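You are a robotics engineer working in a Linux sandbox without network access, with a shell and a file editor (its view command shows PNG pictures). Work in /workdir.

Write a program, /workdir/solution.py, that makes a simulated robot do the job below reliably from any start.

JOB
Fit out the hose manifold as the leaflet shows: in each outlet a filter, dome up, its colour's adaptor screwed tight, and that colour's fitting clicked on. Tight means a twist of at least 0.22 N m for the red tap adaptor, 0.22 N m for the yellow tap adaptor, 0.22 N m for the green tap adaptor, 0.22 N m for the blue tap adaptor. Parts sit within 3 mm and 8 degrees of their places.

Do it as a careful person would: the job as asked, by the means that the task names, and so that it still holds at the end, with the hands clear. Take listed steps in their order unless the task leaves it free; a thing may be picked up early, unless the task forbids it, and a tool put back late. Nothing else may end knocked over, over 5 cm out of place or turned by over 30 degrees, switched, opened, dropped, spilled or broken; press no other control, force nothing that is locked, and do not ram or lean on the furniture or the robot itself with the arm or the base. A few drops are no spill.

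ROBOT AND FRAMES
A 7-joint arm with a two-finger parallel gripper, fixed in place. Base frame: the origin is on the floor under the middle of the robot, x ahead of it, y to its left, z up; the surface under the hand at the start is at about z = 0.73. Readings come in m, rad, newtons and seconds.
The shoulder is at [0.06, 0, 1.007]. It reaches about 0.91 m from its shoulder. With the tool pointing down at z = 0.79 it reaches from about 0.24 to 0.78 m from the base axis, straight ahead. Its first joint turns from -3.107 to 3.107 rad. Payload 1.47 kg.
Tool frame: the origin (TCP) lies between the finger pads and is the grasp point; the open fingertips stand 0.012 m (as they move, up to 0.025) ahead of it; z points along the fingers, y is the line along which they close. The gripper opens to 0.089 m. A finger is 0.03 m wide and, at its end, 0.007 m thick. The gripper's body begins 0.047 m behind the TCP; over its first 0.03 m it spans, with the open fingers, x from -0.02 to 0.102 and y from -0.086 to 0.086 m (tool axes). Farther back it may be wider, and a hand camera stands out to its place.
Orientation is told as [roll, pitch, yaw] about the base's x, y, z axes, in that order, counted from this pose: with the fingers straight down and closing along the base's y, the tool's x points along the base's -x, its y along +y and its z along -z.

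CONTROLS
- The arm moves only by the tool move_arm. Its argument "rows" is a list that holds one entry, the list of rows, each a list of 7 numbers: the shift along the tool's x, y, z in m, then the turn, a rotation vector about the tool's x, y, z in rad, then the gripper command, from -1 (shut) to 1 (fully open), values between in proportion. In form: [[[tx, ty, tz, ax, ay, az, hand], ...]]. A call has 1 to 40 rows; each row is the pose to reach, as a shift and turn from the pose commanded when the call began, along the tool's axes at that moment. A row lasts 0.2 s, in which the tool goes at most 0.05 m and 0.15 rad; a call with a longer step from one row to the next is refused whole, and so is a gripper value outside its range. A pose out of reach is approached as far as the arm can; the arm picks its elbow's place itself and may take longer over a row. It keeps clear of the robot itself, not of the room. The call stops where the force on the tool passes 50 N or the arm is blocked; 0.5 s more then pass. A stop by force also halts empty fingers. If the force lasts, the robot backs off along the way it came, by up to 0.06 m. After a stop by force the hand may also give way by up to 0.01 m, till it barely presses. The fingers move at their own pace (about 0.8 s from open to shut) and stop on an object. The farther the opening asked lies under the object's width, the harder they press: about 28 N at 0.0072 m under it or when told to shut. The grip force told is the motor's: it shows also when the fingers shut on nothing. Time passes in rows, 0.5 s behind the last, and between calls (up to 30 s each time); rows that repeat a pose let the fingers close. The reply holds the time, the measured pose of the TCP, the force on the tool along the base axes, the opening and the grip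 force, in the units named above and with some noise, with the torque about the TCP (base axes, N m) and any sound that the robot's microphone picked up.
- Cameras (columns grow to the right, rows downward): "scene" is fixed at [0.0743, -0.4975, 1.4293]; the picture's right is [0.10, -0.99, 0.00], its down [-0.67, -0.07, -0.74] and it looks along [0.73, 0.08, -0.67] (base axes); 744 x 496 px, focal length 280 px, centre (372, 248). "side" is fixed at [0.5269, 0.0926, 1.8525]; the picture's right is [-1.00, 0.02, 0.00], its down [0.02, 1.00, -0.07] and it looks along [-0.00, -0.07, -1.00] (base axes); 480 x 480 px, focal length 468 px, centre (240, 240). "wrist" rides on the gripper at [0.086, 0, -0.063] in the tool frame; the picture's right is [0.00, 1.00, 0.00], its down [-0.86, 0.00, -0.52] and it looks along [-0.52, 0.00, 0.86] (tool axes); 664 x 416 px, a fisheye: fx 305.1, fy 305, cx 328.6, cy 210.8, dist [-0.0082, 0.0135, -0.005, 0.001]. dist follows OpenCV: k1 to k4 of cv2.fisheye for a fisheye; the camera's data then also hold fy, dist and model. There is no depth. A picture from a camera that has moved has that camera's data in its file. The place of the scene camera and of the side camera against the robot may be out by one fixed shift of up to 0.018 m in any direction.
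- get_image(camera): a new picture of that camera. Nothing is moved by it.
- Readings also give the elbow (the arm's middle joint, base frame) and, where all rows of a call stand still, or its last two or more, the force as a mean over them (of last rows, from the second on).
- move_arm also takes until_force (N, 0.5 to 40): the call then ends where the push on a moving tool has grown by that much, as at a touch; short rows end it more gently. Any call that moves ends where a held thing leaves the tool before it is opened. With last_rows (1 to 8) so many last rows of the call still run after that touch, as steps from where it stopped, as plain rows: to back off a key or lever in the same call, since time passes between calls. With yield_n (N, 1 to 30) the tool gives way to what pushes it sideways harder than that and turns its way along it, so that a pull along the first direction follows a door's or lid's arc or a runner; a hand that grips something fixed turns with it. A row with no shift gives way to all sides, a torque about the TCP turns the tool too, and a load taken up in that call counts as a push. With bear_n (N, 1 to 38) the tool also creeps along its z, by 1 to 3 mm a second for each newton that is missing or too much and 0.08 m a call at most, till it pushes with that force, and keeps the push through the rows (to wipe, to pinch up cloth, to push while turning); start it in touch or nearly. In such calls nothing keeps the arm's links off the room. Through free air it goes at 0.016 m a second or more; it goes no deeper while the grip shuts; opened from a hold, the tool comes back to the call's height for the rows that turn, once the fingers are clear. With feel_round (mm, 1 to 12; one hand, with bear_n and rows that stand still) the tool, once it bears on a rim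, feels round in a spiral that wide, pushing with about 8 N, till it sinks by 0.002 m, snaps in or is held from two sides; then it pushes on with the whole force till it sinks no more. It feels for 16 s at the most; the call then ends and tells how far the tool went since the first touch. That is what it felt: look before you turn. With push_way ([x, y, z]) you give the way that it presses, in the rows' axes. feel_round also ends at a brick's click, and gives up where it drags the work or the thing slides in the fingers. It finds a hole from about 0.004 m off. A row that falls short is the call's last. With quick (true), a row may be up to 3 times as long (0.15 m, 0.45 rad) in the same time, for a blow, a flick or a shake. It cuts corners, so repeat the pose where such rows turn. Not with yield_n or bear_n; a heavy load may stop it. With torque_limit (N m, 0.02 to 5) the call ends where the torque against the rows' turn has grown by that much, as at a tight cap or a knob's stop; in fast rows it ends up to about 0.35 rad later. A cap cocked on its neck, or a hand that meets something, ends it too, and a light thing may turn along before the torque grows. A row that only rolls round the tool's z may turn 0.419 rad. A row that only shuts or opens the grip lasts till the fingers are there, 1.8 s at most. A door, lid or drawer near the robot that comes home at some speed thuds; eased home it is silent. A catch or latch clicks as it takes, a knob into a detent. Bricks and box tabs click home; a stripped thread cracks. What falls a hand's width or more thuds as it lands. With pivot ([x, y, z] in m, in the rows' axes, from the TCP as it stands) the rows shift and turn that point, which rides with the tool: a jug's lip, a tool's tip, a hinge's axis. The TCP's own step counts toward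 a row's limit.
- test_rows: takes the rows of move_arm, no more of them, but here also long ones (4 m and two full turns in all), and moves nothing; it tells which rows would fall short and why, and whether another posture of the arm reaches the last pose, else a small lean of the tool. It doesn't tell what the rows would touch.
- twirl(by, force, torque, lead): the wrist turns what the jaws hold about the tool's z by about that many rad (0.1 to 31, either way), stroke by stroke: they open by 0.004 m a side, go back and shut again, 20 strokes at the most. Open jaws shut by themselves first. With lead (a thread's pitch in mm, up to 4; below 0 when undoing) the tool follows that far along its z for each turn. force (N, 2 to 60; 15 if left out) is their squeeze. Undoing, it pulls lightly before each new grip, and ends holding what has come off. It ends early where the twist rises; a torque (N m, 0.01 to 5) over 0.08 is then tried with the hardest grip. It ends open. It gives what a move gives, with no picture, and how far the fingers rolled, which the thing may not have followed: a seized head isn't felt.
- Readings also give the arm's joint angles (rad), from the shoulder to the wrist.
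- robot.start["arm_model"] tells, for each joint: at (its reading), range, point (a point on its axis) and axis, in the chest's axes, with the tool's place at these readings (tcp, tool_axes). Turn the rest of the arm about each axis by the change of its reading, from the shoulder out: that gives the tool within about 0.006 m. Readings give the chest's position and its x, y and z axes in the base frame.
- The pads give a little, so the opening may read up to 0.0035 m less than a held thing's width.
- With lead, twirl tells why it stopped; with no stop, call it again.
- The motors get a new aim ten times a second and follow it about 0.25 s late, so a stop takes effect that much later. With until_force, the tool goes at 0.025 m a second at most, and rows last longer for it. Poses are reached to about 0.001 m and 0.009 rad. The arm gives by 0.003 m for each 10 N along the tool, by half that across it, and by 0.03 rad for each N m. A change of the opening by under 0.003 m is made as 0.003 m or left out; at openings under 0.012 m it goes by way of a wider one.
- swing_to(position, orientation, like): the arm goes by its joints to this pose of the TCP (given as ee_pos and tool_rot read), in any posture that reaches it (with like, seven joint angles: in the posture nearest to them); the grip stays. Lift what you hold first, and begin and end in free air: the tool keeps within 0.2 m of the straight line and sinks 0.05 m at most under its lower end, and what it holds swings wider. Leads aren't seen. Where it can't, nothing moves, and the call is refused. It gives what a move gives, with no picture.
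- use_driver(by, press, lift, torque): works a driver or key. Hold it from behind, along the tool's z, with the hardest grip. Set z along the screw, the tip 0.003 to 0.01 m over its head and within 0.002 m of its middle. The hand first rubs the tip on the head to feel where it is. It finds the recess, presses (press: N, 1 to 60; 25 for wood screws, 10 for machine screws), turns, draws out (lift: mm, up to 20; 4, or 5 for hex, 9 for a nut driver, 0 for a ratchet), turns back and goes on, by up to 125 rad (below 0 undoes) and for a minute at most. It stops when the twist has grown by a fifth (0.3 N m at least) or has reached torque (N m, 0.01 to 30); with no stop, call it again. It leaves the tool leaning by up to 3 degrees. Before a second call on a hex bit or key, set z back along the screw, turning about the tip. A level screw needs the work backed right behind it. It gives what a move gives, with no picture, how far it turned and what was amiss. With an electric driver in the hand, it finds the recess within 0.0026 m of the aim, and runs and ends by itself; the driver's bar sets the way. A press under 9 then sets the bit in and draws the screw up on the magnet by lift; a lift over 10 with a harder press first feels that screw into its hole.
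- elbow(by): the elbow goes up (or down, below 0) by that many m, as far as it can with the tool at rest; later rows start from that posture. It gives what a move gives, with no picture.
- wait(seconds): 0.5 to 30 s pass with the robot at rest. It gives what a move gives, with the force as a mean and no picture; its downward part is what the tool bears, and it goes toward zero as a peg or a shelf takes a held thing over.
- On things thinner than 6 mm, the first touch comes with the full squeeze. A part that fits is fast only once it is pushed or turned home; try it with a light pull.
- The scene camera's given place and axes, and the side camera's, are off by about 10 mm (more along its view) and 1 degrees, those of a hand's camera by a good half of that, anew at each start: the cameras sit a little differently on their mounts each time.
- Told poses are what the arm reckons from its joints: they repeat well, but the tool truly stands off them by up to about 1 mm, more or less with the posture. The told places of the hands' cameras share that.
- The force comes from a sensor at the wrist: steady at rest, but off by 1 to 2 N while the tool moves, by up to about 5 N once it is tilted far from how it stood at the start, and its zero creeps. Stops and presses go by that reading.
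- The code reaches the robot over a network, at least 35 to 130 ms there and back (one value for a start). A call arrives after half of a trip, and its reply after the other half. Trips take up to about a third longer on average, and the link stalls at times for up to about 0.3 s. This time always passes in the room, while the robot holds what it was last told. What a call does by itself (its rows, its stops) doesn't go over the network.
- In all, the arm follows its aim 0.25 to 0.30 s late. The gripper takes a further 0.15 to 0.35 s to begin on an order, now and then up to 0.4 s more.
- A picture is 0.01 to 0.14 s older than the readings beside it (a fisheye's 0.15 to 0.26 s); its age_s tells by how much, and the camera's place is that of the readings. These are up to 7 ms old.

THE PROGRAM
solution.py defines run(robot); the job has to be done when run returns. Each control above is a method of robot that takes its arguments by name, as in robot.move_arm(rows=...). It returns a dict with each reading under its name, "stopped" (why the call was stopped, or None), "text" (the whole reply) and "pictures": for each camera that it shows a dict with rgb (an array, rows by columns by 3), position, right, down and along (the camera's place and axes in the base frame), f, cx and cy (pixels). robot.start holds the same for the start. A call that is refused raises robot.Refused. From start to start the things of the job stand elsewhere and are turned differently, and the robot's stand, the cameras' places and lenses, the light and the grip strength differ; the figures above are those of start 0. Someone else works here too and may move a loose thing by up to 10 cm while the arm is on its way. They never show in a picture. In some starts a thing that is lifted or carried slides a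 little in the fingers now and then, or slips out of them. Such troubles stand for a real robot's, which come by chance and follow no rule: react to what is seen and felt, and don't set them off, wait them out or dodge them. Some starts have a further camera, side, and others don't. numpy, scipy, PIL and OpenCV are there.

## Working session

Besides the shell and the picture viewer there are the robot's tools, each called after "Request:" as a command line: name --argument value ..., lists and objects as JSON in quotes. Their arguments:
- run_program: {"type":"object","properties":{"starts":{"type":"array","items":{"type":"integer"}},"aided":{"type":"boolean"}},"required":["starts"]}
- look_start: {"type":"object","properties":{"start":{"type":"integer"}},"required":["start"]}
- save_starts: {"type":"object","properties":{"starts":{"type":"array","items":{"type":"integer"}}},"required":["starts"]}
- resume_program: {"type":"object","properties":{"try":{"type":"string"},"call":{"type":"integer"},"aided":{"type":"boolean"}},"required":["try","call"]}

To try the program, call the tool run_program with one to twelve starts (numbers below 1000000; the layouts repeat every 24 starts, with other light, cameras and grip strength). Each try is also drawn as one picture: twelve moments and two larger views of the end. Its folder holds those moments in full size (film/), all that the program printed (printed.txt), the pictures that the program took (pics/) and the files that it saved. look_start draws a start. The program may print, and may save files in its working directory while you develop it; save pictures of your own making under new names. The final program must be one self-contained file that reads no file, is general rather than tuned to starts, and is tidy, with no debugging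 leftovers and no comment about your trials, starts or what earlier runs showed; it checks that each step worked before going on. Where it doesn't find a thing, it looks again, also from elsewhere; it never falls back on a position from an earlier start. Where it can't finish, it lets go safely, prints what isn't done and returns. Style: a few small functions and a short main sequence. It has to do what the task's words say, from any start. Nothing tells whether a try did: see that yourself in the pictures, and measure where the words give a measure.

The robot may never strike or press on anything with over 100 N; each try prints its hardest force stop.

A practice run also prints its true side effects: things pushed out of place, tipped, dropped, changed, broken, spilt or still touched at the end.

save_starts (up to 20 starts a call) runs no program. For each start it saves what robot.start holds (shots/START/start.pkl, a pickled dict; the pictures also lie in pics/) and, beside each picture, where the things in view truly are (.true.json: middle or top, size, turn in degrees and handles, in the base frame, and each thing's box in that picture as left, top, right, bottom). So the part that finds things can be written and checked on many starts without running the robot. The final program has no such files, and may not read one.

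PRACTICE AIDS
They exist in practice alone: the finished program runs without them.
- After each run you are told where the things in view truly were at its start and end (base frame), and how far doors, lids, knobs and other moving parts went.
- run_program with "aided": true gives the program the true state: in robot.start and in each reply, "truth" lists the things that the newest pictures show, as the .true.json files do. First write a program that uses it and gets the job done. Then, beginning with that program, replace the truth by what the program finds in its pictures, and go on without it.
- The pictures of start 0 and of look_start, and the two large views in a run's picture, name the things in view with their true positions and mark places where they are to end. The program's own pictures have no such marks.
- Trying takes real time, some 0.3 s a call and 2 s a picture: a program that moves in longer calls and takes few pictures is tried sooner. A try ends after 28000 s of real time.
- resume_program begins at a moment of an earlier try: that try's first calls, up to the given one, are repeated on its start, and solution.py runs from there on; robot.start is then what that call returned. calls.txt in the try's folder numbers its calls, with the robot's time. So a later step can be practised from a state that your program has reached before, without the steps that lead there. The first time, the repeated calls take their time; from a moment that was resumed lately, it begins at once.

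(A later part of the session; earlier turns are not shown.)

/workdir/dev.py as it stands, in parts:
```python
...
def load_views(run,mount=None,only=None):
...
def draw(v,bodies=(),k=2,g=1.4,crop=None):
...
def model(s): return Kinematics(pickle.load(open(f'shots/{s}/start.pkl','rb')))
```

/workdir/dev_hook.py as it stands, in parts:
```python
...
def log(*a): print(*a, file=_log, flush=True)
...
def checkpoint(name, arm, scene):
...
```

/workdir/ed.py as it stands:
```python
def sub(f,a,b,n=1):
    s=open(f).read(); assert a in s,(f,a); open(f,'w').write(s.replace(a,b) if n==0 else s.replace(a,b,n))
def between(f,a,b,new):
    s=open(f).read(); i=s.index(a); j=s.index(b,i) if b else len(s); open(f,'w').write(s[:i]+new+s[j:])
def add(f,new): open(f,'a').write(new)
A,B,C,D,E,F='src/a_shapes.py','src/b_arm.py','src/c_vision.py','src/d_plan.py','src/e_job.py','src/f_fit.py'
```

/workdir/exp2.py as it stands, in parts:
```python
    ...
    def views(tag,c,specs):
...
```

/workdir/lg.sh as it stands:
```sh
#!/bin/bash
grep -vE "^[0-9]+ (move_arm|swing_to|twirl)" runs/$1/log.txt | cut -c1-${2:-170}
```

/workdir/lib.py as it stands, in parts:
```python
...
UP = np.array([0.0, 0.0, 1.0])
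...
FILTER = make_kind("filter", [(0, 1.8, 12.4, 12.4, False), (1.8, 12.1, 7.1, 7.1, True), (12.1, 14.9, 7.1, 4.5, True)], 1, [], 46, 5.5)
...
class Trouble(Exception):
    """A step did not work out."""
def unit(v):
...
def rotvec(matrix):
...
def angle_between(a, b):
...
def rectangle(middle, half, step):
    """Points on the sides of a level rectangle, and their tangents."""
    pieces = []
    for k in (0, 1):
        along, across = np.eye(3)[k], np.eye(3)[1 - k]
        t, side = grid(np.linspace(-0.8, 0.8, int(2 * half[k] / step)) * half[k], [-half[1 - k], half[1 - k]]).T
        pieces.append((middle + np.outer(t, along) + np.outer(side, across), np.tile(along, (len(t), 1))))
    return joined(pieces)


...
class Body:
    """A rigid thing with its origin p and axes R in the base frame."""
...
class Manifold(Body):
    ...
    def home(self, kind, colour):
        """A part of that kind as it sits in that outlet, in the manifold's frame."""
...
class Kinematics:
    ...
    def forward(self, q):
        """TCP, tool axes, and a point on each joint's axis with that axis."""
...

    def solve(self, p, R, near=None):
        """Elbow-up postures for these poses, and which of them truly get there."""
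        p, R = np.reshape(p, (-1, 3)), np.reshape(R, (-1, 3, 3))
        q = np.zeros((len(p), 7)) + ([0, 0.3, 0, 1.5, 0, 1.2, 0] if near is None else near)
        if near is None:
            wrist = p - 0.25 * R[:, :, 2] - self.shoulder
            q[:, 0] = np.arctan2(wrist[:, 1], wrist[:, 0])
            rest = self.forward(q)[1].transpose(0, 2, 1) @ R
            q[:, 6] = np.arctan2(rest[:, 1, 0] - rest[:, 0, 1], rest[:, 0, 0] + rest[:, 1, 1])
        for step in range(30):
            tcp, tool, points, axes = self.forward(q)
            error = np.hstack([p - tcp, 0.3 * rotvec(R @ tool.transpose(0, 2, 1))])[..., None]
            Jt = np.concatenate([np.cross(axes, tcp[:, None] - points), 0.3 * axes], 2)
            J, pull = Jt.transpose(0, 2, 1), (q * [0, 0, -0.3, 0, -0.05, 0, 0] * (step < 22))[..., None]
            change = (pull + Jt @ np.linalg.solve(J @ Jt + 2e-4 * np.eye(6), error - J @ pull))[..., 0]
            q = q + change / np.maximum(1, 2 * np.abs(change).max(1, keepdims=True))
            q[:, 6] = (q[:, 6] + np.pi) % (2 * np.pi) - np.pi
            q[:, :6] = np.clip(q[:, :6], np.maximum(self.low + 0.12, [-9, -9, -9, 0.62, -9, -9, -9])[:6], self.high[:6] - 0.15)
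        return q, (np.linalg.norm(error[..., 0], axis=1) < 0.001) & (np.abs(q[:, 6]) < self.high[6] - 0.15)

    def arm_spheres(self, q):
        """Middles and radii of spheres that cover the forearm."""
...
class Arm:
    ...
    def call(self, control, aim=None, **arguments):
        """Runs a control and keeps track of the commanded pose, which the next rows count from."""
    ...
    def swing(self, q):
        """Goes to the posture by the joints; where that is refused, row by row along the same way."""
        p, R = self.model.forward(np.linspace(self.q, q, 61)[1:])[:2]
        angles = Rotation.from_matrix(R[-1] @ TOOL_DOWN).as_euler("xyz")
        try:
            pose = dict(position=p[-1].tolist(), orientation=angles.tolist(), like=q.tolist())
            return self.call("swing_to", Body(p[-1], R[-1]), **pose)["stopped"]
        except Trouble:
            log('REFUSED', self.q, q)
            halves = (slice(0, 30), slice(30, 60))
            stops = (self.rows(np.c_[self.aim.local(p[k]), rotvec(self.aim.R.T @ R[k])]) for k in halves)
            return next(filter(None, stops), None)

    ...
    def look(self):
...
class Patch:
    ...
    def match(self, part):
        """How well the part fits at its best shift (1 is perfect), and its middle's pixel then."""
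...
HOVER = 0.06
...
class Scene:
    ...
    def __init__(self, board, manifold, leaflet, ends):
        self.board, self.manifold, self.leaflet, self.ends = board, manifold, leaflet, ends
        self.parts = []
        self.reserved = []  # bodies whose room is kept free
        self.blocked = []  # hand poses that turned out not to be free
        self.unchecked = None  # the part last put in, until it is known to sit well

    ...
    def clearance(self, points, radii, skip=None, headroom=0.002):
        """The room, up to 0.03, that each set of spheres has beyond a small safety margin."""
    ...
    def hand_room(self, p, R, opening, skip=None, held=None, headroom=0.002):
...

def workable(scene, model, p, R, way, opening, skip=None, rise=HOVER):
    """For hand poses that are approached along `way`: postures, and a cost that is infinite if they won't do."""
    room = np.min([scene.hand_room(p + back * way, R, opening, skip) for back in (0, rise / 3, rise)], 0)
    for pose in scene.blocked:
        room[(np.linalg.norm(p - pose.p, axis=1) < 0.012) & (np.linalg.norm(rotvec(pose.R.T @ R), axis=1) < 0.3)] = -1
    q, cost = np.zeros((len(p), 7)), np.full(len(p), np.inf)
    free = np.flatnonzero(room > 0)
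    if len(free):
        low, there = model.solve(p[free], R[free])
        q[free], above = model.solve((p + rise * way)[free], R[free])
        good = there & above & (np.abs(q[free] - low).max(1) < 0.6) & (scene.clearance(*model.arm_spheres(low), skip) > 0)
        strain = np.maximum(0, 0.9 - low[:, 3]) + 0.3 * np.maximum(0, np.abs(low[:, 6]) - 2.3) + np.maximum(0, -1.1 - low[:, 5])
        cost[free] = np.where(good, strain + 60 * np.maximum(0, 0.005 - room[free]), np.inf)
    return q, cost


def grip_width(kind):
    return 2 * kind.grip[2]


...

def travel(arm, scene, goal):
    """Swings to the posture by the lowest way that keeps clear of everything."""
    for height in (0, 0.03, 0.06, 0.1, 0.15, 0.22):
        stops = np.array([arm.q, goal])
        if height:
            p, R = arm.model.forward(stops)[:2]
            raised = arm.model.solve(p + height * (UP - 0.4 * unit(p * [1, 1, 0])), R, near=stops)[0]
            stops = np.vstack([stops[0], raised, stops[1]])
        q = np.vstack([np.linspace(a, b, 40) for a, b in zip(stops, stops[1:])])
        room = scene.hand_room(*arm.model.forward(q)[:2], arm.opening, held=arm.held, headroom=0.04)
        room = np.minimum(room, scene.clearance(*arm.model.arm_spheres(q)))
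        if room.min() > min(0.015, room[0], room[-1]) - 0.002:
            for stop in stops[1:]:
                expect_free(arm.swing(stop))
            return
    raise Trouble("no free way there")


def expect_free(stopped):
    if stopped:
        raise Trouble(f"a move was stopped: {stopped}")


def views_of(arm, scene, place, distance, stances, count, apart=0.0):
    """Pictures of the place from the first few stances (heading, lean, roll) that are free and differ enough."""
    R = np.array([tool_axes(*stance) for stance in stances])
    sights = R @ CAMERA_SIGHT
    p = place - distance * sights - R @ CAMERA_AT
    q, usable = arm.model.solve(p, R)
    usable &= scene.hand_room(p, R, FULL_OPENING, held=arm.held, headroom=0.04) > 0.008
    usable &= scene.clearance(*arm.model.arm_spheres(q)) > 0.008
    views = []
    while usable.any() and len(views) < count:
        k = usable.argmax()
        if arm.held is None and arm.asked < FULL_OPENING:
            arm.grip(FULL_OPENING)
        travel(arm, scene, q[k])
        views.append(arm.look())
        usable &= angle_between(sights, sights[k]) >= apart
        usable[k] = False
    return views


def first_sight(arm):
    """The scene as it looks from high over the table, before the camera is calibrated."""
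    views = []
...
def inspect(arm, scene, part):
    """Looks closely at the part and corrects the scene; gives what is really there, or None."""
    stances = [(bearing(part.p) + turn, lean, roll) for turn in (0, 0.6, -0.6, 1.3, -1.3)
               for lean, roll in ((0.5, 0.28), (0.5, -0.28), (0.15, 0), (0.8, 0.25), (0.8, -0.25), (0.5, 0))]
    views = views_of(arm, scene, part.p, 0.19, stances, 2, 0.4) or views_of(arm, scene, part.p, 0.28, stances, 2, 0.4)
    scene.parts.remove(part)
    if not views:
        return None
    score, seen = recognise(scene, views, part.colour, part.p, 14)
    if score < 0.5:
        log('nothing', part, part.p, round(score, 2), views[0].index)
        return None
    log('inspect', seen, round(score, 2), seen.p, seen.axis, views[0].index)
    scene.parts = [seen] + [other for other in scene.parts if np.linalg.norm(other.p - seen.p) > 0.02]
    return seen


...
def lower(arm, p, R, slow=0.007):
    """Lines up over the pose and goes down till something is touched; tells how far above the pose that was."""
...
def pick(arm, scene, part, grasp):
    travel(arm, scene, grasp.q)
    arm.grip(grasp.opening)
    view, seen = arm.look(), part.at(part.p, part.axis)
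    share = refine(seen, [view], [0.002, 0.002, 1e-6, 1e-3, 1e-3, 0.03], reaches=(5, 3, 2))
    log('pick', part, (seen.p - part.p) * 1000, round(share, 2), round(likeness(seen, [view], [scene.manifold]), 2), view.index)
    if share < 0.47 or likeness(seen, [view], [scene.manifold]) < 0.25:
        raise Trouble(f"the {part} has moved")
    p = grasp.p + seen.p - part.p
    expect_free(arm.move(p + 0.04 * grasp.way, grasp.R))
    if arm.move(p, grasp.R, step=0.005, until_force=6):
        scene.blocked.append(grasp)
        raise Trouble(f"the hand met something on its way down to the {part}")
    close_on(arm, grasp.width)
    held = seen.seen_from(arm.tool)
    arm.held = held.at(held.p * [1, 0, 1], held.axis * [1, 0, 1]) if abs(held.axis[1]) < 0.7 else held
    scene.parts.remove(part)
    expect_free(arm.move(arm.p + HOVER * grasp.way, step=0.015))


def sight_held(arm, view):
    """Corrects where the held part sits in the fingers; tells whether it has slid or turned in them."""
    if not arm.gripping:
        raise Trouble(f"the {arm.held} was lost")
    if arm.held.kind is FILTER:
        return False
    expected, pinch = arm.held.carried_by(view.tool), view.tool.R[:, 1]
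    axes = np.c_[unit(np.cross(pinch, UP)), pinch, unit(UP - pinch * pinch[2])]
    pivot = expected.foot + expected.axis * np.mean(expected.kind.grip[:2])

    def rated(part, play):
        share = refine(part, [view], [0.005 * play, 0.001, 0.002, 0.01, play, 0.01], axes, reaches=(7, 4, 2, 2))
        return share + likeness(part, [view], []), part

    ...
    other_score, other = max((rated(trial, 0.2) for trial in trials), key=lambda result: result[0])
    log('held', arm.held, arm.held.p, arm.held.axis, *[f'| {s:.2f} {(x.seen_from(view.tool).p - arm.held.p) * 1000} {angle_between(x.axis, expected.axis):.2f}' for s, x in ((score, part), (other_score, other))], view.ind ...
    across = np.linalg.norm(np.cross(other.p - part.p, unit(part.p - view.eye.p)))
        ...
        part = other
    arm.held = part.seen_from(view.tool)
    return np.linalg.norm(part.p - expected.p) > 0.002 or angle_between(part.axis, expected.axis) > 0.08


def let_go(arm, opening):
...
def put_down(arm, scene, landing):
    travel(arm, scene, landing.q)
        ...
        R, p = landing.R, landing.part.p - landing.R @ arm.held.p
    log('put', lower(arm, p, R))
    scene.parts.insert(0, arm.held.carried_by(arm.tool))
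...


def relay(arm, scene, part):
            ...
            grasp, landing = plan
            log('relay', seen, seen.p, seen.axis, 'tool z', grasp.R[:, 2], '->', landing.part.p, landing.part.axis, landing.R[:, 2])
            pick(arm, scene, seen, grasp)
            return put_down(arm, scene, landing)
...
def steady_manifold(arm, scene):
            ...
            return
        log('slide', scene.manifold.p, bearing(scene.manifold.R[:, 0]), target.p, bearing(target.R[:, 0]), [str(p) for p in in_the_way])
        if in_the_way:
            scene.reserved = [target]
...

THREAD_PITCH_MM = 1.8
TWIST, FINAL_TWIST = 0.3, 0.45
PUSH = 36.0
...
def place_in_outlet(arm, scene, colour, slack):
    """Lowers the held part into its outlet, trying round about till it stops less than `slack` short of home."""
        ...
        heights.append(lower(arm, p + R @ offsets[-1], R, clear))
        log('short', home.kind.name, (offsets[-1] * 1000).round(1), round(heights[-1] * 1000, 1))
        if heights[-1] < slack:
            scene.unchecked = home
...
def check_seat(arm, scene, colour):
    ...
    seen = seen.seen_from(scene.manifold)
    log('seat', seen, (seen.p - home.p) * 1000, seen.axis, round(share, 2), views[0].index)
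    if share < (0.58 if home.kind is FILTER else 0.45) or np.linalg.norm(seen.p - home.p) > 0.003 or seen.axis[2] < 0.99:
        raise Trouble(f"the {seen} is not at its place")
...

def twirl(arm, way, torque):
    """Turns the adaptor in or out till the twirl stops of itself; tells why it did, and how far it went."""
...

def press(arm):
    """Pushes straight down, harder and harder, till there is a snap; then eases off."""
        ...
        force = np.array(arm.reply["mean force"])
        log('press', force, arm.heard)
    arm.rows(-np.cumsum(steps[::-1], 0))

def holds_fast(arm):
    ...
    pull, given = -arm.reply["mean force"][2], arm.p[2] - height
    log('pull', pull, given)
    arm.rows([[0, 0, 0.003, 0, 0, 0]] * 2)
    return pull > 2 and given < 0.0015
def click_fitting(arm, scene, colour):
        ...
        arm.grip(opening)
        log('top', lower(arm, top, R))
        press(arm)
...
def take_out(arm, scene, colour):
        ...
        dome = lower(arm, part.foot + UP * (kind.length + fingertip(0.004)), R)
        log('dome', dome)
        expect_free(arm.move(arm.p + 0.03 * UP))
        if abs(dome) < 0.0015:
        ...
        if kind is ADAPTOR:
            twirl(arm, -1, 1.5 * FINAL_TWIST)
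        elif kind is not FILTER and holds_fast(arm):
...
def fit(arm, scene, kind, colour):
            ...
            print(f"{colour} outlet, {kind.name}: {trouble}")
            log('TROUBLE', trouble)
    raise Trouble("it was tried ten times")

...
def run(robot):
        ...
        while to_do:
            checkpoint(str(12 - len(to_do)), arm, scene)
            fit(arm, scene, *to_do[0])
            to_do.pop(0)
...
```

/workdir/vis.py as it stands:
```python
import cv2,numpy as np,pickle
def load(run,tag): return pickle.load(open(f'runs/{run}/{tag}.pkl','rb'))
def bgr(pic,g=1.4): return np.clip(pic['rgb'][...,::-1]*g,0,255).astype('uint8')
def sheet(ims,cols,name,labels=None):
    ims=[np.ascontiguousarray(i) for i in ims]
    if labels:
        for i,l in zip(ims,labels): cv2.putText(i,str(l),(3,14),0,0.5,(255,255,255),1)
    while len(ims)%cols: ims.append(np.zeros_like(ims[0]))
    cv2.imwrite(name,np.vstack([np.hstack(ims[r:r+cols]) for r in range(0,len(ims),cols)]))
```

```bash
cd /workdir; ./lg.sh 028_start31 | sed -n '/CHECKPOINT 11/,$p'; echo; ./lg.sh 028_start16 230| sed -n '/CHECKPOINT 11/,$p'; echo; cat runs/028_*/log.txt runs/022_*/log.txt | grep "^seat" | python -c "
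import sys,re,collections,numpy as np
d=collections.defaultdict(list)
for l in sys.stdin:
    m=re.match(r'seat (.*?) \[(.*?)\] \[(.*?)\] (\S+)',l); d[m[1]].append((float(m[4]),np.linalg.norm(np.array(m[2].split(),float)),float(m[3].split()[2])))
for k,v in d.items():
    v=np.array(v); print(k,len(v),'share',np.sort(v[:,0])[:5],'dist',np.sort(v[:,1])[-3:].round(2),'az',v[:,2].min())
"
```

```text
CHECKPOINT 11 call 736
inspect blue coupler 0.8 [ 0.5022 -0.0759  0.7588] [-0.2053 -0.9765 -0.0652] 118
relay blue coupler [ 0.5022 -0.0759  0.7588] [-0.2053 -0.9765 -0.0652] tool z [ 0.0989  0.4705 -0.8768] -> [ 0.535  -0.0004  0.767 ] [0. 0. 1.] [-0.4532 -0.7849 -0.4226]
pick blue coupler [-0.8829 -0.4957 -0.    ] 0.68 0.88 120
held blue coupler [0.0038 0.     0.0164] [ 0.9078 -0.     -0.4194] | 1.28 [ 0.6605 -0.2859 -0.3062] 0.01 | 1.39 [-0.9556 -0.7155  1.0488] 0.01 121
put 0.0017520352938567019
inspect blue coupler 0.8 [ 0.5357 -0.0012  0.767 ] [ 0. -0.  1.] 122
pick blue coupler [-0.6804 -0.167   0.    ] 0.73 0.88 124
held blue coupler [ 0.0001 -0.      0.0055] [-0.003 -0.    -1.   ] | 1.39 [ 0.0025  0.221  -1.5439] 0.00 | 1.57 [-0.4754  0.0843 -1.0664] 0.02 125
short coupler [0. 0. 0.] 18.2
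short coupler [1. 0. 0.] 2.1
top -0.0014976942899141976
press [-1.56  0.13  4.34] 
press [-2.45 -0.54  9.32] 
press [-3.14 -1.16 14.06] 
press [-3.36 -0.55 18.34] 
press [-4.7  -1.19 22.32] snap
pull 6.89 0.0
seat blue coupler [ 0.0216  0.284  -0.1017] [-0.0096 -0.0005  1.    ] 0.43 126
TROUBLE the blue coupler is not at its place
pull 6.64 0.0

CHECKPOINT 11 call 637
inspect blue coupler 0.87 [ 0.5028 -0.1661  0.7572] [-0.6915 -0.7206 -0.0503] 112
relay blue coupler [ 0.5028 -0.1661  0.7572] [-0.6915 -0.7206 -0.0503] tool z [ 0.3238  0.3374 -0.8839] -> [ 0.495  -0.2075  0.767 ] [0. 0. 1.] [-0.7849 -0.4532 -0.4226]
pick blue coupler [0.5254 0.7962 0.    ] 0.73 0.9 114
held blue coupler [0.0042 0.     0.0173] [ 0.9062 -0.     -0.4229] | 1.30 [ 0.1082  0.6554 -0.0518] 0.00 | 1.37 [ 0.7011  0.6063 -0.8662] 0.01 115
put 0.00662180173235305
inspect blue coupler 0.75 [ 0.4948 -0.2082  0.767 ] [ 0. -0.  1.] 116
pick blue coupler [-0.1183 -0.3487 -0.    ] 0.71 0.85 118
held blue coupler [-0.0003 -0.      0.0063] [-0.004 -0.    -1.   ] | 1.53 [-0.0005  0.5778 -2.0052] 0.00 | 1.52 [-0.3707  0.5476 -1.7363] 0.00 119
TROUBLE the blue coupler has shifted in the fingers
held blue coupler [-0.0003  0.0006  0.0043] [-0.0036  0.0011 -1.    ] | 1.46 [-0.0002  0.0198 -0.1028] 0.00 | 1.46 [-0.0354  0.0088 -0.1429] 0.01 120
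held blue coupler [-0.0003  0.0006  0.0042] [-0.0031  0.0017 -1.    ] | 1.48 [-0.0018 -0.1547 -0.3367] 0.00 | 1.52 [-0.255  -0.2028 -0.0908] 0.01 121
put 0.029918049506303945
inspect blue coupler 0.56 [ 0.6536 -0.0034  0.767 ] [ 0. -0.  1.] 125
pick blue coupler [-0.4271  0.2353  0.    ] 0.17 0.6 127
TROUBLE the blue coupler has moved
inspect blue coupler 0.75 [ 0.6542 -0.0081  0.767 ] [-0.  0.  1.] 131
pick blue coupler [-0.1002 -0.2023 -0.    ] 0.7 0.83 133
held blue coupler [-0.0001  0.      0.005 ] [-0.002 -0.    -1.   ] | 1.44 [-0.0005  0.0147 -0.0306] 0.00 | 1.50 [-0.0605  0.0248 -0.0666] 0.01 134
short coupler [0. 0. 0.] 1.1
top -0.00048474909688756007
press [-0.03 -1.61  6.22] 
press [-1.15 -1.11 11.03] 
press [-2.17 -0.53 15.71] 
press [-2.83 -0.06 20.08] 
press [-4.14  0.56 23.8 ] snap
pull 4.45 0.0
seat blue coupler [ 0.0556  0.0792 -0.0939] [0.0031 0.0005 1.    ] 0.6 135

filter 80 share [0.58 0.61 0.62 0.62 0.63] dist [1.13 1.16 1.2 ] az 1.0
red adaptor 20 share [0.56 0.57 0.6  0.6  0.61] dist [0.44 0.52 0.78] az 0.9999
yellow adaptor 20 share [0.56 0.56 0.61 0.63 0.63] dist [0.56 0.6  0.63] az 0.9999
green adaptor 20 share [0.6  0.62 0.63 0.63 0.65] dist [0.33 0.34 0.36] az 0.9999
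blue adaptor 20 share [0.49 0.51 0.58 0.6  0.61] dist [0.31 0.46 0.48] az 0.9999
red coupler 20 share [0.45 0.48 0.5  0.5  0.52] dist [0.8  0.85 0.96] az 0.9998
yellow reducer 20 share [0.6  0.63 0.63 0.63 0.66] dist [0.71 0.74 0.83] az 0.9999
green end stop 20 share [0.61 0.64 0.64 0.65 0.68] dist [0.71 0.73 0.74] az 1.0
blue coupler 19 share [0.36 0.43 0.46 0.46 0.49] dist [0.59 0.6  0.81] az 0.9997
```

```bash
cd /workdir; grep -B22 -A12 "^put 0.0299" runs/028_start16/log.txt | cut -c1-200; cat runs/028_*/log.txt runs/022_*/log.txt | grep "^put" | awk '{printf "%.1f\n", $2*1000}' | sort -n | awk '{a[NR]=$1} END {print NR, a[1],a[2],a[3],a[int(NR/2)],a[NR-8],a[NR-7],a[NR-6],a[NR-5],a[NR-4],a[NR-3],a[NR-2],a[NR-1],a[NR]}'; cat > t19.py <<'EOF'
from dev import *
run='028_start16'
vs=load_views(run,only=[121,125,126,127]); 
sheet([draw(v,k=1,g=1.3) for v in vs],2,'v/a.png')
EOF
python t19.py
```

```text
668 swing_to   t 1537.0 [ 0.4741 -0.1689  0.8638] w 0.0889 F [ 2.5 -1.9  1.2] g 0.0  
inspect blue coupler 0.75 [ 0.4948 -0.2082  0.767 ] [ 0. -0.  1.] 116
671 swing_to   t 1545.3 [ 0.4949 -0.2085  0.8327] w 0.0889 F [ 1.  -1.8  1.2] g 0.1  
672 move_arm 2  t 1546.9 [ 0.4947 -0.2087  0.8332] w 0.0517 F [ 1.1 -2.   1.3] g 0.1  
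pick blue coupler [-0.1183 -0.3487 -0.    ] 0.71 0.85 118
675 move_arm 1  t 1549.1 [ 0.4941 -0.2089  0.8124] w 0.0517 F [ 1.  -2.1  1. ] g 0.0  
676 move_arm 9 {'until_force': 6} t 1551.5 [ 0.4948 -0.209   0.7734] w 0.0517 F [ 1.2 -2.   1.1] g 0.1  
677 move_arm 2  t 1553.1 [ 0.4948 -0.209   0.7733] w 0.0319 F [ 1.2 -2.   1.1] g 28.4  
678 move_arm 5  t 1554.8 [ 0.4947 -0.2088  0.8337] w 0.0319 F [ 1.3 -1.9  0.8] g 28.5  
679 swing_to   t 1555.8 [ 0.4837 -0.2051  0.8642] w 0.0319 F [ 1.4 -2.   1. ] g 27.6  
680 swing_to   t 1557.7 [ 0.5267 -0.0681  0.9204] w 0.0319 F [ 1.1 -2.   1. ] g 27.2  
681 swing_to   t 1559.5 [ 0.5384 -0.0688  0.8916] w 0.0319 F [ 1.1 -1.9  0.8] g 27.8  
held blue coupler [-0.0003 -0.      0.0063] [-0.004 -0.    -1.   ] | 1.53 [-0.0005  0.5778 -2.0052] 0.00 | 1.52 [-0.3707  0.5476 -1.7363] 0.00 119
TROUBLE the blue coupler has shifted in the fingers
684 move_arm 1 {'until_force': 10} t 1564.1 [ 0.5383 -0.0688  0.8916] w 0.0319 F [ 1.1 -2.   0.8] g 27.3  
held blue coupler [-0.0003  0.0006  0.0043] [-0.0036  0.0011 -1.    ] | 1.46 [-0.0002  0.0198 -0.1028] 0.00 | 1.46 [-0.0354  0.0088 -0.1429] 0.01 120
687 swing_to   t 1568.7 [ 0.5269 -0.067   0.9221] w 0.0319 F [ 1.4 -1.9  0.9] g 28.2  
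688 swing_to   t 1570.8 [ 0.6428 -0.0078  0.8611] w 0.0319 F [ 1.2 -1.9  1. ] g 28.0  
689 swing_to   t 1571.7 [ 0.6551 -0.0077  0.8316] w 0.0319 F [ 1.4 -1.9  1. ] g 27.7  
held blue coupler [-0.0003  0.0006  0.0042] [-0.0031  0.0017 -1.    ] | 1.48 [-0.0018 -0.1547 -0.3367] 0.00 | 1.52 [-0.255  -0.2028 -0.0908] 0.01 121
692 move_arm 1  t 1576.2 [ 0.6548 -0.0078  0.8316] w 0.0319 F [ 1.2 -1.9  1.1] g 27.7  
693 move_arm 11 {'until_force': 5} t 1578.6 [ 0.6554 -0.0081  0.8008] w 0.0289 F [ 1.1 -1.9  1.9] g 22.8 stopped in row 9: the force on the tool changed by as much a 
put 0.029918049506303945
694 move_arm 2  t 1580.0 [ 0.6547 -0.0082  0.8007] w 0.0528 F [ 1.1 -2.   1.4] g 0.0  
695 move_arm 4  t 1582.3 [ 0.6545 -0.0074  0.8595] w 0.0528 F [ 1.1 -1.9  1.4] g 0.1  
696 move_arm 2  t 1583.9 [ 0.6547 -0.0069  0.8606] w 0.0889 F [ 1.2 -1.9  1.2] g 0.1  
697 swing_to   t 1585.8 [0.5117 0.0346 0.9448] w 0.0889 F [ 1.1 -2.   2.7] g 0.0  
700 swing_to   t 1589.5 [0.547  0.045  0.9481] w 0.0889 F [ 0.2 -2.   2.6] g 0.0  
703 swing_to   t 1594.9 [0.5479 0.029  0.9475] w 0.0889 F [ 2.  -1.8  1. ] g 0.0  
706 swing_to   t 1600.5 [ 0.6198 -0.0358  0.8865] w 0.0889 F [ 0.2 -2.1  3.8] g 0.1  
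709 swing_to   t 1604.6 [0.6204 0.0192 0.8859] w 0.0889 F [ 2.1 -1.9  2.2] g 0.0  
inspect blue coupler 0.56 [ 0.6536 -0.0034  0.767 ] [ 0. -0.  1.] 125
712 swing_to   t 1612.4 [ 0.6536 -0.0035  0.8326] w 0.0889 F [ 1.  -1.8  1.3] g 0.1  
713 move_arm 2  t 1614.2 [ 0.6535 -0.0037  0.8327] w 0.0521 F [ 1.  -2.   1.4] g 0.1  
pick blue coupler [-0.4271  0.2353  0.    ] 0.17 0.6 127
215 -3.2 -3.0 -2.8 0.4 3.5 3.8 3.8 4.7 6.5 6.6 29.9 35.9 42.7
```

View /workdir/v/a.png

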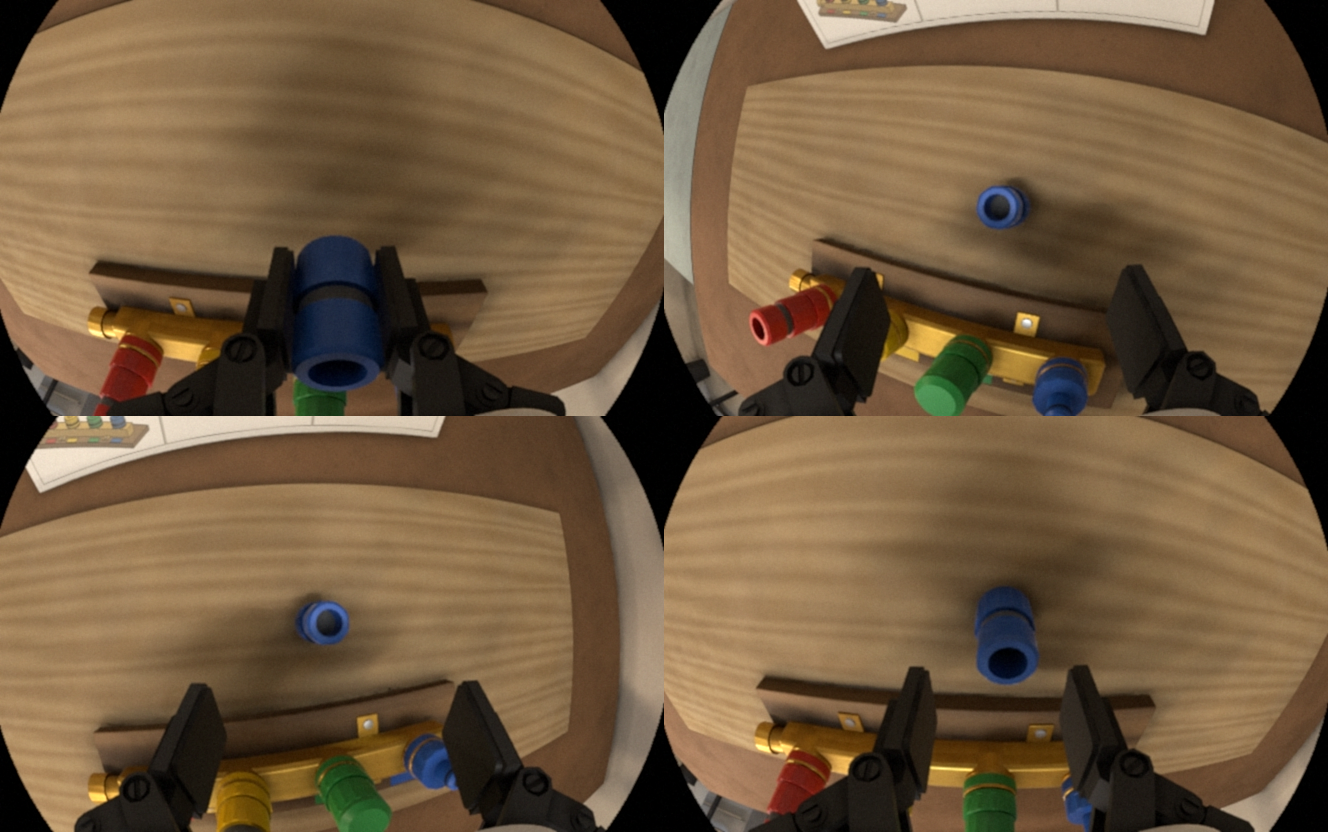

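```bash
cd /workdir; cat > t20.py <<'EOF'
import re,glob,collections,numpy as np
d=collections.defaultdict(list); shorts=collections.defaultdict(list)
for f in sorted(glob.glob('runs/028_*/log.txt')+glob.glob('runs/022_*/log.txt')):
    L=[l for l in open(f) if not l[0].isdigit()]
    for i,l in enumerate(L):
        if l.startswith('held') and (L[i+1].startswith('short') or 'shifted' in L[i+1]):
            m=re.match(r'held (.*?) \[.*?\] \[.*?\] \| (\S+) \[(.*?)\] (\S+) \| (\S+) \[(.*?)\] (\S+)',l)
            n=0
            while L[i+1+n].startswith('short'): n+=1
            v=np.array(m[3].split(),float)
            d[m[1]].append((*v,n,float(m[2]),float(m[5])))
            if 'shifted' in L[i+1] or n>2: print(f[5:16],l.strip()[:200],n)
for k,v in d.items():
    v=np.array(v); print(k,len(v),'y',v[:,1].mean().round(2),v[:,1].std().round(2),'z',v[:,2].mean().round(2),v[:,2].std().round(2),v[:,2].min(),'probes',collections.Counter(v[:,3].astype(int).tolist()))
EOF
python t20.py; cat runs/028_*/log.txt runs/022_*/log.txt | grep "^TROUBLE" | cut -c1-70 | sort | uniq -c; cat runs/028_*/log.txt | grep -c REFUSED;  cat runs/028_*/log.txt runs/022_*/log.txt | grep "^twirl\|^final" | sed 's/[0-9]\+\.[0-9]\+/N/g' | cut -c1-200 | sort | uniq -c
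```

```text
022_start13 held blue adaptor [-0.0006 -0.      0.0141] [-0.002 -0.    -1.   ] | 1.42 [ 0.0027  0.4854 -1.632 ] 0.00 | 1.48 [-0.6035  0.5054 -1.4148] 0.01 86 4
022_start13 held red coupler [0.0002 0.     0.0058] [ 0. -0. -1.] | 1.47 [-0.001   0.054   0.3041] 0.00 | 1.51 [0.0488 0.0418 0.1806] 0.01 100 5
022_start13 held green end stop [-0.0005 -0.      0.0149] [ 0.0078 -0.     -1.    ] | 1.29 [-0.0002  0.1776  0.8435] 0.00 | 1.80 [-1.4588  0.5568  2.2497] 0.02 116 9
022_start13 held blue coupler [ 0.0001 -0.      0.0057] [ 0.002 -0.    -1.   ] | 1.39 [-0.0006 -0.0901 -1.5706] 0.00 | 1.52 [-0.6033  0.0444 -1.2268] 0.01 126 4
022_start14 held red adaptor [-0.0002 -0.      0.0144] [-0. -0. -1.] | 1.52 [-0.0043  0.1662 -1.272 ] 0.00 | 1.53 [-0.3607  0.1531 -0.9959] 0.00 56 3
022_start14 held red coupler [-0.0004  0.      0.0062] [ 0.002 -0.    -1.   ] | 1.54 [-0.0021 -0.2684 -0.8743] 0.00 | 1.56 [-0.0636 -0.2685 -0.9134] 0.02 115 3
022_start14 held yellow reducer [-0.0001 -0.      0.0049] [-0. -0. -1.] | 1.35 [-0.0025 -0.1361 -0.9938] 0.00 | 1.41 [-0.6286 -0.2154 -0.2641] 0.02 125 11
022_start14 held yellow reducer [-0.0001 -0.      0.0044] [ 0. -0. -1.] | 1.40 [-0.0026  0.1587 -1.0395] 0.00 | 1.48 [-0.8205  0.064  -0.12  ] 0.02 134 4
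022_start14 held green end stop [-0.0001 -0.      0.0149] [-0. -0. -1.] | 1.72 [-0.0008  0.3811 -0.4685] 0.00 | 1.71 [ 0.0944  0.4049 -0.5191] 0.00 140 3
022_start14 held blue coupler [-0.0001 -0.      0.0061] [-0.002 -0.    -1.   ] | 1.54 [-0.0014  0.3811 -0.5636] 0.00 | 1.54 [-0.1134  0.3828 -0.4869] 0.00 154 11
022_start20 held green adaptor [ 0.0002 -0.      0.0143] [-0.002 -0.    -1.   ] | 1.58 [ 0.0014  0.1525 -0.9286] 0.00 | 1.62 [-1.0875  0.2454  0.0668] 0.02 81 11
022_start20 held blue coupler [0.0002 0.     0.0057] [ 0. -0. -1.] | 1.57 [-0.0001  0.2634 -2.2645] 0.00 | 1.52 [-0.2536  0.2846 -2.0134] 0.01 167 0
022_start4/ held red coupler [0.0001 0.     0.0056] [ 0. -0. -1.] | 1.54 [-0.0003  0.6278 -0.0722] 0.00 | 1.54 [-0.063   0.6168 -0.072 ] 0.00 112 11
022_start6/ held blue coupler [ 0.0004 -0.      0.0056] [ 0.002 -0.    -1.   ] | 1.52 [-0.0003  1.0411 -0.8473] 0.00 | 1.47 [-0.2246  0.9762 -0.76  ] 0.02 138 4
022_start8/ held yellow adaptor [ 0.0002 -0.      0.0143] [-0. -0. -1.] | 1.55 [ 0.0036 -0.3317 -0.7852] 0.00 | 1.57 [-0.4139 -0.291  -0.3615] 0.01 57 3
028_start16 held blue coupler [-0.0003 -0.      0.0063] [-0.004 -0.    -1.   ] | 1.53 [-0.0005  0.5778 -2.0052] 0.00 | 1.52 [-0.3707  0.5476 -1.7363] 0.00 119 0
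028_start17 held green end stop [-0.0001  0.      0.0147] [-0. -0. -1.] | 1.73 [-0.0002 -0.0374 -0.2031] 0.00 | 1.74 [ 0.1586 -0.0297 -0.3358] 0.00 123 3
028_start29 held yellow reducer [-0.0005  0.      0.005 ] [ 0. -0. -1.] | 1.28 [0.0002 0.2518 1.3803] 0.00 | 1.42 [0.109  0.228  1.5072] 0.03 121 4
028_start29 held green end stop [-0.0001  0.      0.0153] [ 0.002 -0.    -1.   ] | 1.44 [0.0003 0.0123 0.4788] 0.00 | 1.63 [ 0.9416 -0.0941 -0.0482] 0.00 127 4
028_start31 held red coupler [ 0.0013 -0.      0.0041] [ 0. -0. -1.] | 1.36 [-0.0046 -0.0528 -1.9445] 0.00 | 1.52 [-0.5506 -0.0956 -1.4574] 0.02 99 6
028_start34 held green end stop [ 0.0002 -0.      0.015 ] [-0.004 -0.    -1.   ] | 1.77 [ 0.0005  0.1884 -0.0379] 0.00 | 1.82 [ 0.3643  0.1963 -0.3189] 0.00 181 3
028_start39 held green end stop [0.    0.    0.015] [-0.003 -0.    -1.   ] | 1.84 [-0.0005  0.3133 -0.2555] 0.00 | 1.85 [ 0.0566  0.3187 -0.1772] 0.01 132 5
red adaptor 20 y 0.22 0.39 z -0.68 0.42 -1.272 probes Counter({1: 16, 2: 3, 3: 1})
yellow adaptor 20 y 0.22 0.37 z -0.4 0.6 -1.6258 probes Counter({1: 16, 2: 3, 3: 1})
green adaptor 21 y 0.2 0.36 z -0.52 0.52 -1.3033 probes Counter({1: 19, 2: 1, 11: 1})
blue adaptor 20 y 0.18 0.36 z -0.64 0.53 -1.632 probes Counter({1: 18, 4: 1, 2: 1})
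red coupler 21 y 0.26 0.38 z -0.52 0.59 -1.9445 probes Counter({1: 16, 5: 1, 3: 1, 11: 1, 2: 1, 6: 1})
yellow reducer 21 y 0.2 0.36 z -0.54 0.63 -1.5233 probes Counter({1: 16, 4: 2, 2: 2, 11: 1})
green end stop 20 y 0.24 0.32 z -0.24 0.42 -1.1192 probes Counter({1: 11, 3: 3, 2: 3, 9: 1, 4: 1, 5: 1})
blue coupler 22 y 0.18 0.38 z -0.57 0.72 -2.2645 probes Counter({1: 15, 4: 2, 0: 2, 2: 2, 11: 1})
      1 TROUBLE a move was stopped: stopped in row 4: the held thing left the 
      2 TROUBLE a move was stopped: stopped in row 5: the held thing left the 
      1 TROUBLE a move was stopped: stopped in row 7: the held thing left the 
      5 TROUBLE a move was stopped: the held thing left the tool; the commande
     10 TROUBLE no free way there
      1 TROUBLE the blue adaptor has moved
      1 TROUBLE the blue coupler has moved
      2 TROUBLE the blue coupler has shifted in the fingers
      2 TROUBLE the blue coupler is not at its place
      1 TROUBLE the blue coupler would not go into its place
      1 TROUBLE the fingers stopped at 0.0077 instead of 0.0142
      1 TROUBLE the fingers stopped at 0.0088 instead of 0.0142
      1 TROUBLE the fingers stopped at 0.0173 instead of 0.0142
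      1 TROUBLE the green adaptor would not go into its place
      1 TROUBLE the green end stop has moved
      1 TROUBLE the red coupler would not go into its place
      1 TROUBLE the yellow reducer has moved
      1 TROUBLE the yellow reducer would not go into its place
19
      1 final N None 
     79 final N the twist at the wrist rose to the torque asked for 
     80 twirl N None
     80 twirl N the twist at the wrist rose to the torque asked for
```

```bash
cd /workdir; grep -B8 -A8 "^final .* None" runs/028_*/log.txt runs/022_*/log.txt | cut -c1-220; cat runs/028_*/log.txt runs/022_*/log.txt | grep "^final" | awk '{printf "%.2f\n",$2}' | sort -n | uniq -c;  cat runs/028_*/log.txt runs/022_*/log.txt | grep "^twirl.*twist" | awk '{printf "%.0f\n",$2}' | sort -n | uniq -c
```

```text
runs/028_start34/log.txt-428 move_arm 6 {'until_force': 5} t 918.1 [ 0.5578 -0.0043  0.842 ] w 0.0356 F [-0.5 -0.1 -0.2] g 27.6  
runs/028_start34/log.txt-429 move_arm 22 {'until_force': 3} t 921.1 [ 0.5575 -0.0049  0.8322] w 0.0356 F [-0.5 -0.3 -0.1] g 28.0 stopped in row 12: the force on the tool changed by as much  
runs/028_start34/log.txt-short adaptor [0. 0. 0.] 5.6
runs/028_start34/log.txt-430 twirl  {'by': 18, 'force': 20, 'torque': 0.3, 'lead': 1.8} t 988.2 [ 0.5579 -0.0052  0.827 ] w 0.0536 F [-0.5 -0.5  0.1] g 0.0  
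runs/028_start34/log.txt-twirl 17.994 None
runs/028_start34/log.txt-431 twirl  {'by': 18, 'force': 20, 'torque': 0.3, 'lead': 1.8} t 1003.6 [ 0.5577 -0.0053  0.8272] w 0.054 F [-0.3 -0.3  0.1] g 0.2 the twist at the wrist rose to the torque asked for 
runs/028_start34/log.txt-twirl 18.692 the twist at the wrist rose to the torque asked for
runs/028_start34/log.txt-432 twirl  {'by': 0.4, 'force': 20, 'torque': 0.45, 'lead': 1.8} t 1010.1 [ 0.5566 -0.0059  0.8281] w 0.0536 F [-0.4 -0.4 -0.1] g 0.0  
runs/028_start34/log.txt:final 0.401 None 
runs/028_start34/log.txt-433 move_arm 2  t 1011.4 [ 0.5567 -0.0059  0.8281] w 0.0564 F [-0.5 -0.5  0.2] g 0.1  
runs/028_start34/log.txt-434 move_arm 5  t 1013.1 [ 0.5568 -0.0057  0.8882] w 0.0564 F [-0.4 -0.2  0.2] g 0.0  
runs/028_start34/log.txt-435 move_arm 2  t 1014.8 [ 0.5567 -0.0054  0.8876] w 0.0884 F [-0.4 -0.5 -0.3] g 0.2  
runs/028_start34/log.txt-436 swing_to   t 1018.5 [ 0.5355 -0.0047  0.9129] w 0.0884 F [-1.1 -0.4  0.3] g 0.0  
runs/028_start34/log.txt-439 swing_to   t 1021.1 [ 0.5702 -0.0051  0.9132] w 0.0884 F [-0.4 -0.5  0.5] g 0.1  
runs/028_start34/log.txt-seat green adaptor [ 0.2498 -0.2285  0.1248] [-0.0059 -0.003   1.    ] 0.67 89
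runs/028_start34/log.txt-CHECKPOINT 7 call 441
runs/028_start34/log.txt-442 swing_to   t 1024.7 [ 0.6216 -0.0056  0.8493] w 0.0884 F [-0.7 -0.9  0.5] g 0.0  
     58 0.00
     14 0.02
      2 0.10
      4 0.12
      1 0.16
      1 0.40
     77 19
      2 20
      1 22
```

```bash
cd /workdir; cat > t21.py <<'EOF'
import re,glob,sys,numpy as np,collections
pat=sys.argv[1:] or ['020','022','028']
sh=collections.defaultdict(list)
for f in sorted(sum([glob.glob(f'runs/{p}_*/log.txt') for p in pat],[])):
    L=open(f).read().split('\n'); tg=None
    for i,l in enumerate(L):
        m=re.match(r'(\d+) (\w+) .* t (\S+) \[(.*?)\] w (\S+) F \[.*?\] g (\S+)',l)
        if l.startswith('short'):
            if not L[i+1].split()[1:2]==['move_arm'] or not any(x.startswith('short') for x in L[i+1:i+6]): sh[l.split()[1]].append(float(l.split()[-1]))
        if not m: continue
        t,p,g=float(m[3]),np.array(m[4].split(),float),float(m[6])
        if g>5 and tg is None: tg,p0,n0=t,p,int(m[1])
        if 'held thing left' in l: print(f[5:16],m[2],'after %.1f s, %d calls'%(t-tg,int(m[1])-n0),'moved',((p-p0)*1000).round(),l[-12:], [x[:70] for x in L[i+1:i+40] if x.startswith(('inspect','nothing'))][:1])
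        if g<2: tg=None
for k,v in sh.items(): print(k,np.sort(v)[[0,1,len(v)//2,-2,-1]])
EOF
python t21.py
```

```text
020_start3/ swing_to after 3.2 s, 2 calls moved [-144.   21.   91.] is now the   ['inspect red coupler 0.87 [0.6105 0.3196 0.7579] [ 0.9526  0.2972 -0.06']
020_start3/ swing_to after 3.1 s, 2 calls moved [76. 29. 60.] is now the   ['inspect yellow reducer 0.8 [ 0.5797 -0.1664  0.7577] [-0.0427  0.9991 ']
020_start3/ swing_to after 5.7 s, 3 calls moved [-55. -36. 156.] ow the  thud ['inspect blue coupler 0.77 [ 0.624  -0.0112  0.767 ] [0. 0. 1.] 177']
020_start5/ swing_to after 3.8 s, 2 calls moved [ -21. -121.   77.] is now the   ['nothing filter [ 0.7556 -0.0634  0.7526] 0.2 43']
022_start4/ move_arm after 2.0 s, 1 calls moved [-9.  8. 59.] he commande  ['inspect red coupler 0.85 [0.7553 0.3    0.7578] [-0.7818 -0.6226 -0.03']
022_start4/ move_arm after 2.0 s, 1 calls moved [ 0. -1. 61.] he commande  ['inspect yellow reducer 0.81 [ 0.6368 -0.227   0.7677] [-0.  0.  1.] 14']
022_start4/ swing_to after 4.2 s, 2 calls moved [28. 36. 60.] is now the   ['inspect blue coupler 0.83 [ 0.6726 -0.003   0.758 ] [ 0.0248 -0.9976 -']
028_start18 swing_to after 4.1 s, 2 calls moved [-75. -51.  95.] is now the   ['inspect filter 0.9 [0.7518 0.1745 0.7494] [0. 0. 1.] 40']
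028_start18 swing_to after 2.9 s, 2 calls moved [-39. -47.  80.] is now the   ['inspect filter 0.94 [ 0.6833 -0.004   0.7494] [0. 0. 1.] 66']
028_start23 move_arm after 1.5 s, 1 calls moved [0. 0. 1.] he commande  ['inspect green end stop 0.91 [ 0.7584 -0.0221  0.7577] [ 0. -0.  1.] 10']
028_start26 swing_to after 5.0 s, 3 calls moved [-19. -21.  84.] is now the   ['inspect yellow reducer 0.82 [ 0.5941 -0.2171  0.7583] [0.048  0.9988 0']
028_start26 move_arm after 4.9 s, 4 calls moved [-21. -20. 100.] he commande  ['inspect red coupler 0.86 [0.505  0.3034 0.7585] [ 0.8251  0.5592 -0.08']
028_start33 move_arm after 12.8 s, 8 calls moved [ 3. 17. 37.] he commande  ['nothing red adaptor [ 0.564 -0.232  0.808] 0.1 48']
028_start34 move_arm after 1.7 s, 1 calls moved [ 8. -7. 60.] he commande  ['inspect blue coupler 0.86 [ 0.6458 -0.1197  0.7576] [-0.8034 -0.5928 -']
028_start34 move_arm after 12.9 s, 8 calls moved [-91. -35.  31.] he commande  ['nothing red coupler [0.6284 0.2666 0.8029] -0.15 124']
028_start34 swing_to after 3.9 s, 2 calls moved [  5. -82.  88.] is now the   ['inspect red coupler 0.88 [0.5746 0.2302 0.7576] [-0.3098 -0.9496 -0.04']
filter [5.5 5.8 6.6 8.9 9. ]
adaptor [ 4.8  4.8  6.   7.8 15.3]
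coupler [-0.5 -0.3  0.8 15.9 18.2]
reducer [-0.2 -0.2  0.8  2.6 19. ]
end [0.1 0.2 0.9 1.4 3.2]
```

```bash
cd /workdir; cp -r src src_028; cp lib.py lib_028.py; cat > e.py <<'EOF'
from ed import *
# ---- arm
sub(B,"""            log('REFUSED', self.q, q)
""","")
sub(B,'''    def solve(self, p, R, near=None):''','''    def pose(self, q):
        p, R = self.forward(q[None])[:2]
        return Body(p[0], R[0])

    def solve(self, p, R, near=None):''')
# ---- plan
sub(D,"""        self.blocked = []  # hand poses that turned out not to be free""","""        self.blocked = []  # hover poses of the hand that led nowhere""")
between(D,"def workable(","def grip_width",'''def plan_way(arm, scene, goal):
    """Postures that lead to the goal by the lowest way with ample room, or else by the roomiest; or None."""
    ends = np.array([arm.q, goal])
    p, R = arm.model.forward(ends)[:2]
    best, most = None, 0.002
    for inward, height in [(0, 0), *product((0.4, 0), (0.03, 0.06, 0.1, 0.15, 0.22))]:
        raised = arm.model.solve(p + height * (UP - inward * unit(p * [1, 1, 0])), R, near=ends)[0] if height else []
        stops = [*raised, goal]
        q = np.vstack([np.linspace(a, b, 40) for a, b in zip([arm.q, *stops], stops)])
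        room = scene.hand_room(*arm.model.forward(q)[:2], arm.opening, held=arm.held, headroom=0.04)
        room = np.minimum(room, scene.clearance(*arm.model.arm_spheres(q)))
        if room.min() > min(0.015, room[0], room[-1]) - 0.002:
            return stops
        if room.min() > most:
            best, most = stops, room.min()
    return best


def workable(scene, model, p, R, way, opening, skip=None, rise=HOVER):
    """For hand poses that are approached along `way`: hover postures, and a cost that is infinite if they won't do."""
    room = np.min([scene.hand_room(p + back * way, R, opening, skip) for back in (0, rise / 3, rise)], 0)
    hover = p + rise * way
    for pose in scene.blocked:
        room[(np.linalg.norm(hover - pose.p, axis=1) < 0.02) & (np.linalg.norm(rotvec(pose.R.T @ R), axis=1) < 0.3)] = -1
    q, cost = np.zeros((len(p), 7)), np.full(len(p), np.inf)
    free = np.flatnonzero(room > 0)
    if len(free):
        low, there = model.solve(p[free], R[free])
        q[free], above = model.solve(hover[free], R[free])
        good = there & above & (np.abs(q[free] - low).max(1) < 0.6) & (scene.clearance(*model.arm_spheres(low), skip) > 0)
        strain = np.maximum(0, 0.9 - low[:, 3]) + 0.3 * np.maximum(0, np.abs(low[:, 6]) - 2.3) + np.maximum(0, -1.1 - low[:, 5])
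        cost[free] = np.where(good, strain + 60 * np.maximum(0, 0.005 - room[free]), np.inf)
    return q, cost


''')
# ---- job
between(E,"def travel(","def expect_free",'''def travel(arm, scene, goal):
    """Swings to the posture, keeping clear of everything."""
    stops = plan_way(arm, scene, goal)
    if stops is None:
        scene.blocked.append(arm.model.pose(goal))
        raise Trouble("there is no free way")
    for stop in stops:
        expect_free(arm.swing(stop))


''')
sub(E,"""        travel(arm, scene, q[k])
        views.append(arm.look())
        usable &= angle_between(sights, sights[k]) >= apart
        usable[k] = False
""","""        usable[k] = False
        if plan_way(arm, scene, q[k]) is not None:
            travel(arm, scene, q[k])
            views.append(arm.look())
            usable &= angle_between(sights, sights[k]) >= apart
""")
sub(E,"""        log('nothing', part, part.p, round(score, 2), views[0].index)
""","")
sub(E,"""    log('inspect', seen, round(score, 2), seen.p, seen.axis, views[0].index)
""","")
between(E,"    log('pick'","    if share < 0.47","")
sub(E,"scene.blocked.append(grasp)","scene.blocked.append(arm.model.pose(grasp.q))")
between(E,"    log('held'","    across = ","")
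sub(E,"return np.linalg.norm(part.p - expected.p) > 0.002 or","return np.linalg.norm(part.p - expected.p) > 0.003 or")
sub(E,"log('put', lower(arm, p, R))","lower(arm, p, R)")
between(E,"            log('relay'","            pick(arm, scene, seen","")
between(E,"        log('slide'","        if in_the_way","")
# ---- fit
between(F,"        log('short'","        if heights[-1] < slack","""        if heights[-1] < -0.005:
            raise Trouble("the outlet was not felt")
""")
between(F,"    log('seat'","    if share <","")
sub(F,"(0.58 if home.kind is FILTER else 0.45)","(0.58 if home.kind is FILTER else 0.35)")
between(F,"def twirl(","def press",'''def twirl(arm, angle, torque):
    """Turns the adaptor in or out by up to that angle; tells whether the twist reached the torque, and how far it went."""
    turned = 0.0
    for by in np.diff(np.linspace(0, angle, 2 + int(abs(angle) / 20))):
        reply = arm.call("twirl", by=by, force=20, torque=torque, lead=np.copysign(THREAD_PITCH_MM, angle))
        turned += abs(reply["fingers rolled"])
        if reply["stopped"]:
            break
    return "torque asked" in str(reply["stopped"]), turned


def screw_adaptor(arm, scene, colour):
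    place_in_outlet(arm, scene, colour, slack=0.008)
    arm.held = None
    tight, turned = twirl(arm, THREAD_ANGLE, TWIST)
    if not tight or turned < 10:
        raise Trouble("the adaptor did not run down to its seat")
    if not twirl(arm, 0.4, FINAL_TWIST)[0] and not twirl(arm, 6, TWIST)[0]:
        raise Trouble("the adaptor did not stay tight")
    let_go(arm, 0.056)


''')
sub(F,"THREAD_PITCH_MM = 1.8\n","THREAD_PITCH_MM, THREAD_ANGLE = 1.8, 36.0\n")
sub(F,"twirl(arm, -1, 1.5 * FINAL_TWIST)","twirl(arm, -THREAD_ANGLE, 1.5 * FINAL_TWIST)")
for l in ("        log('press', force, arm.heard)\n","    log('pull', pull, given)\n","        log('dome', dome)\n","            log('TROUBLE', trouble)\n","            checkpoint(str(12 - len(to_do)), arm, scene)\n"): sub(F,l,"")
sub(F,"log('top', lower(arm, top, R))","lower(arm, top, R)")
EOF
python e.py; grep -n "log(\|checkpoint\|\.index" src/*
```

```text
(no output)
```

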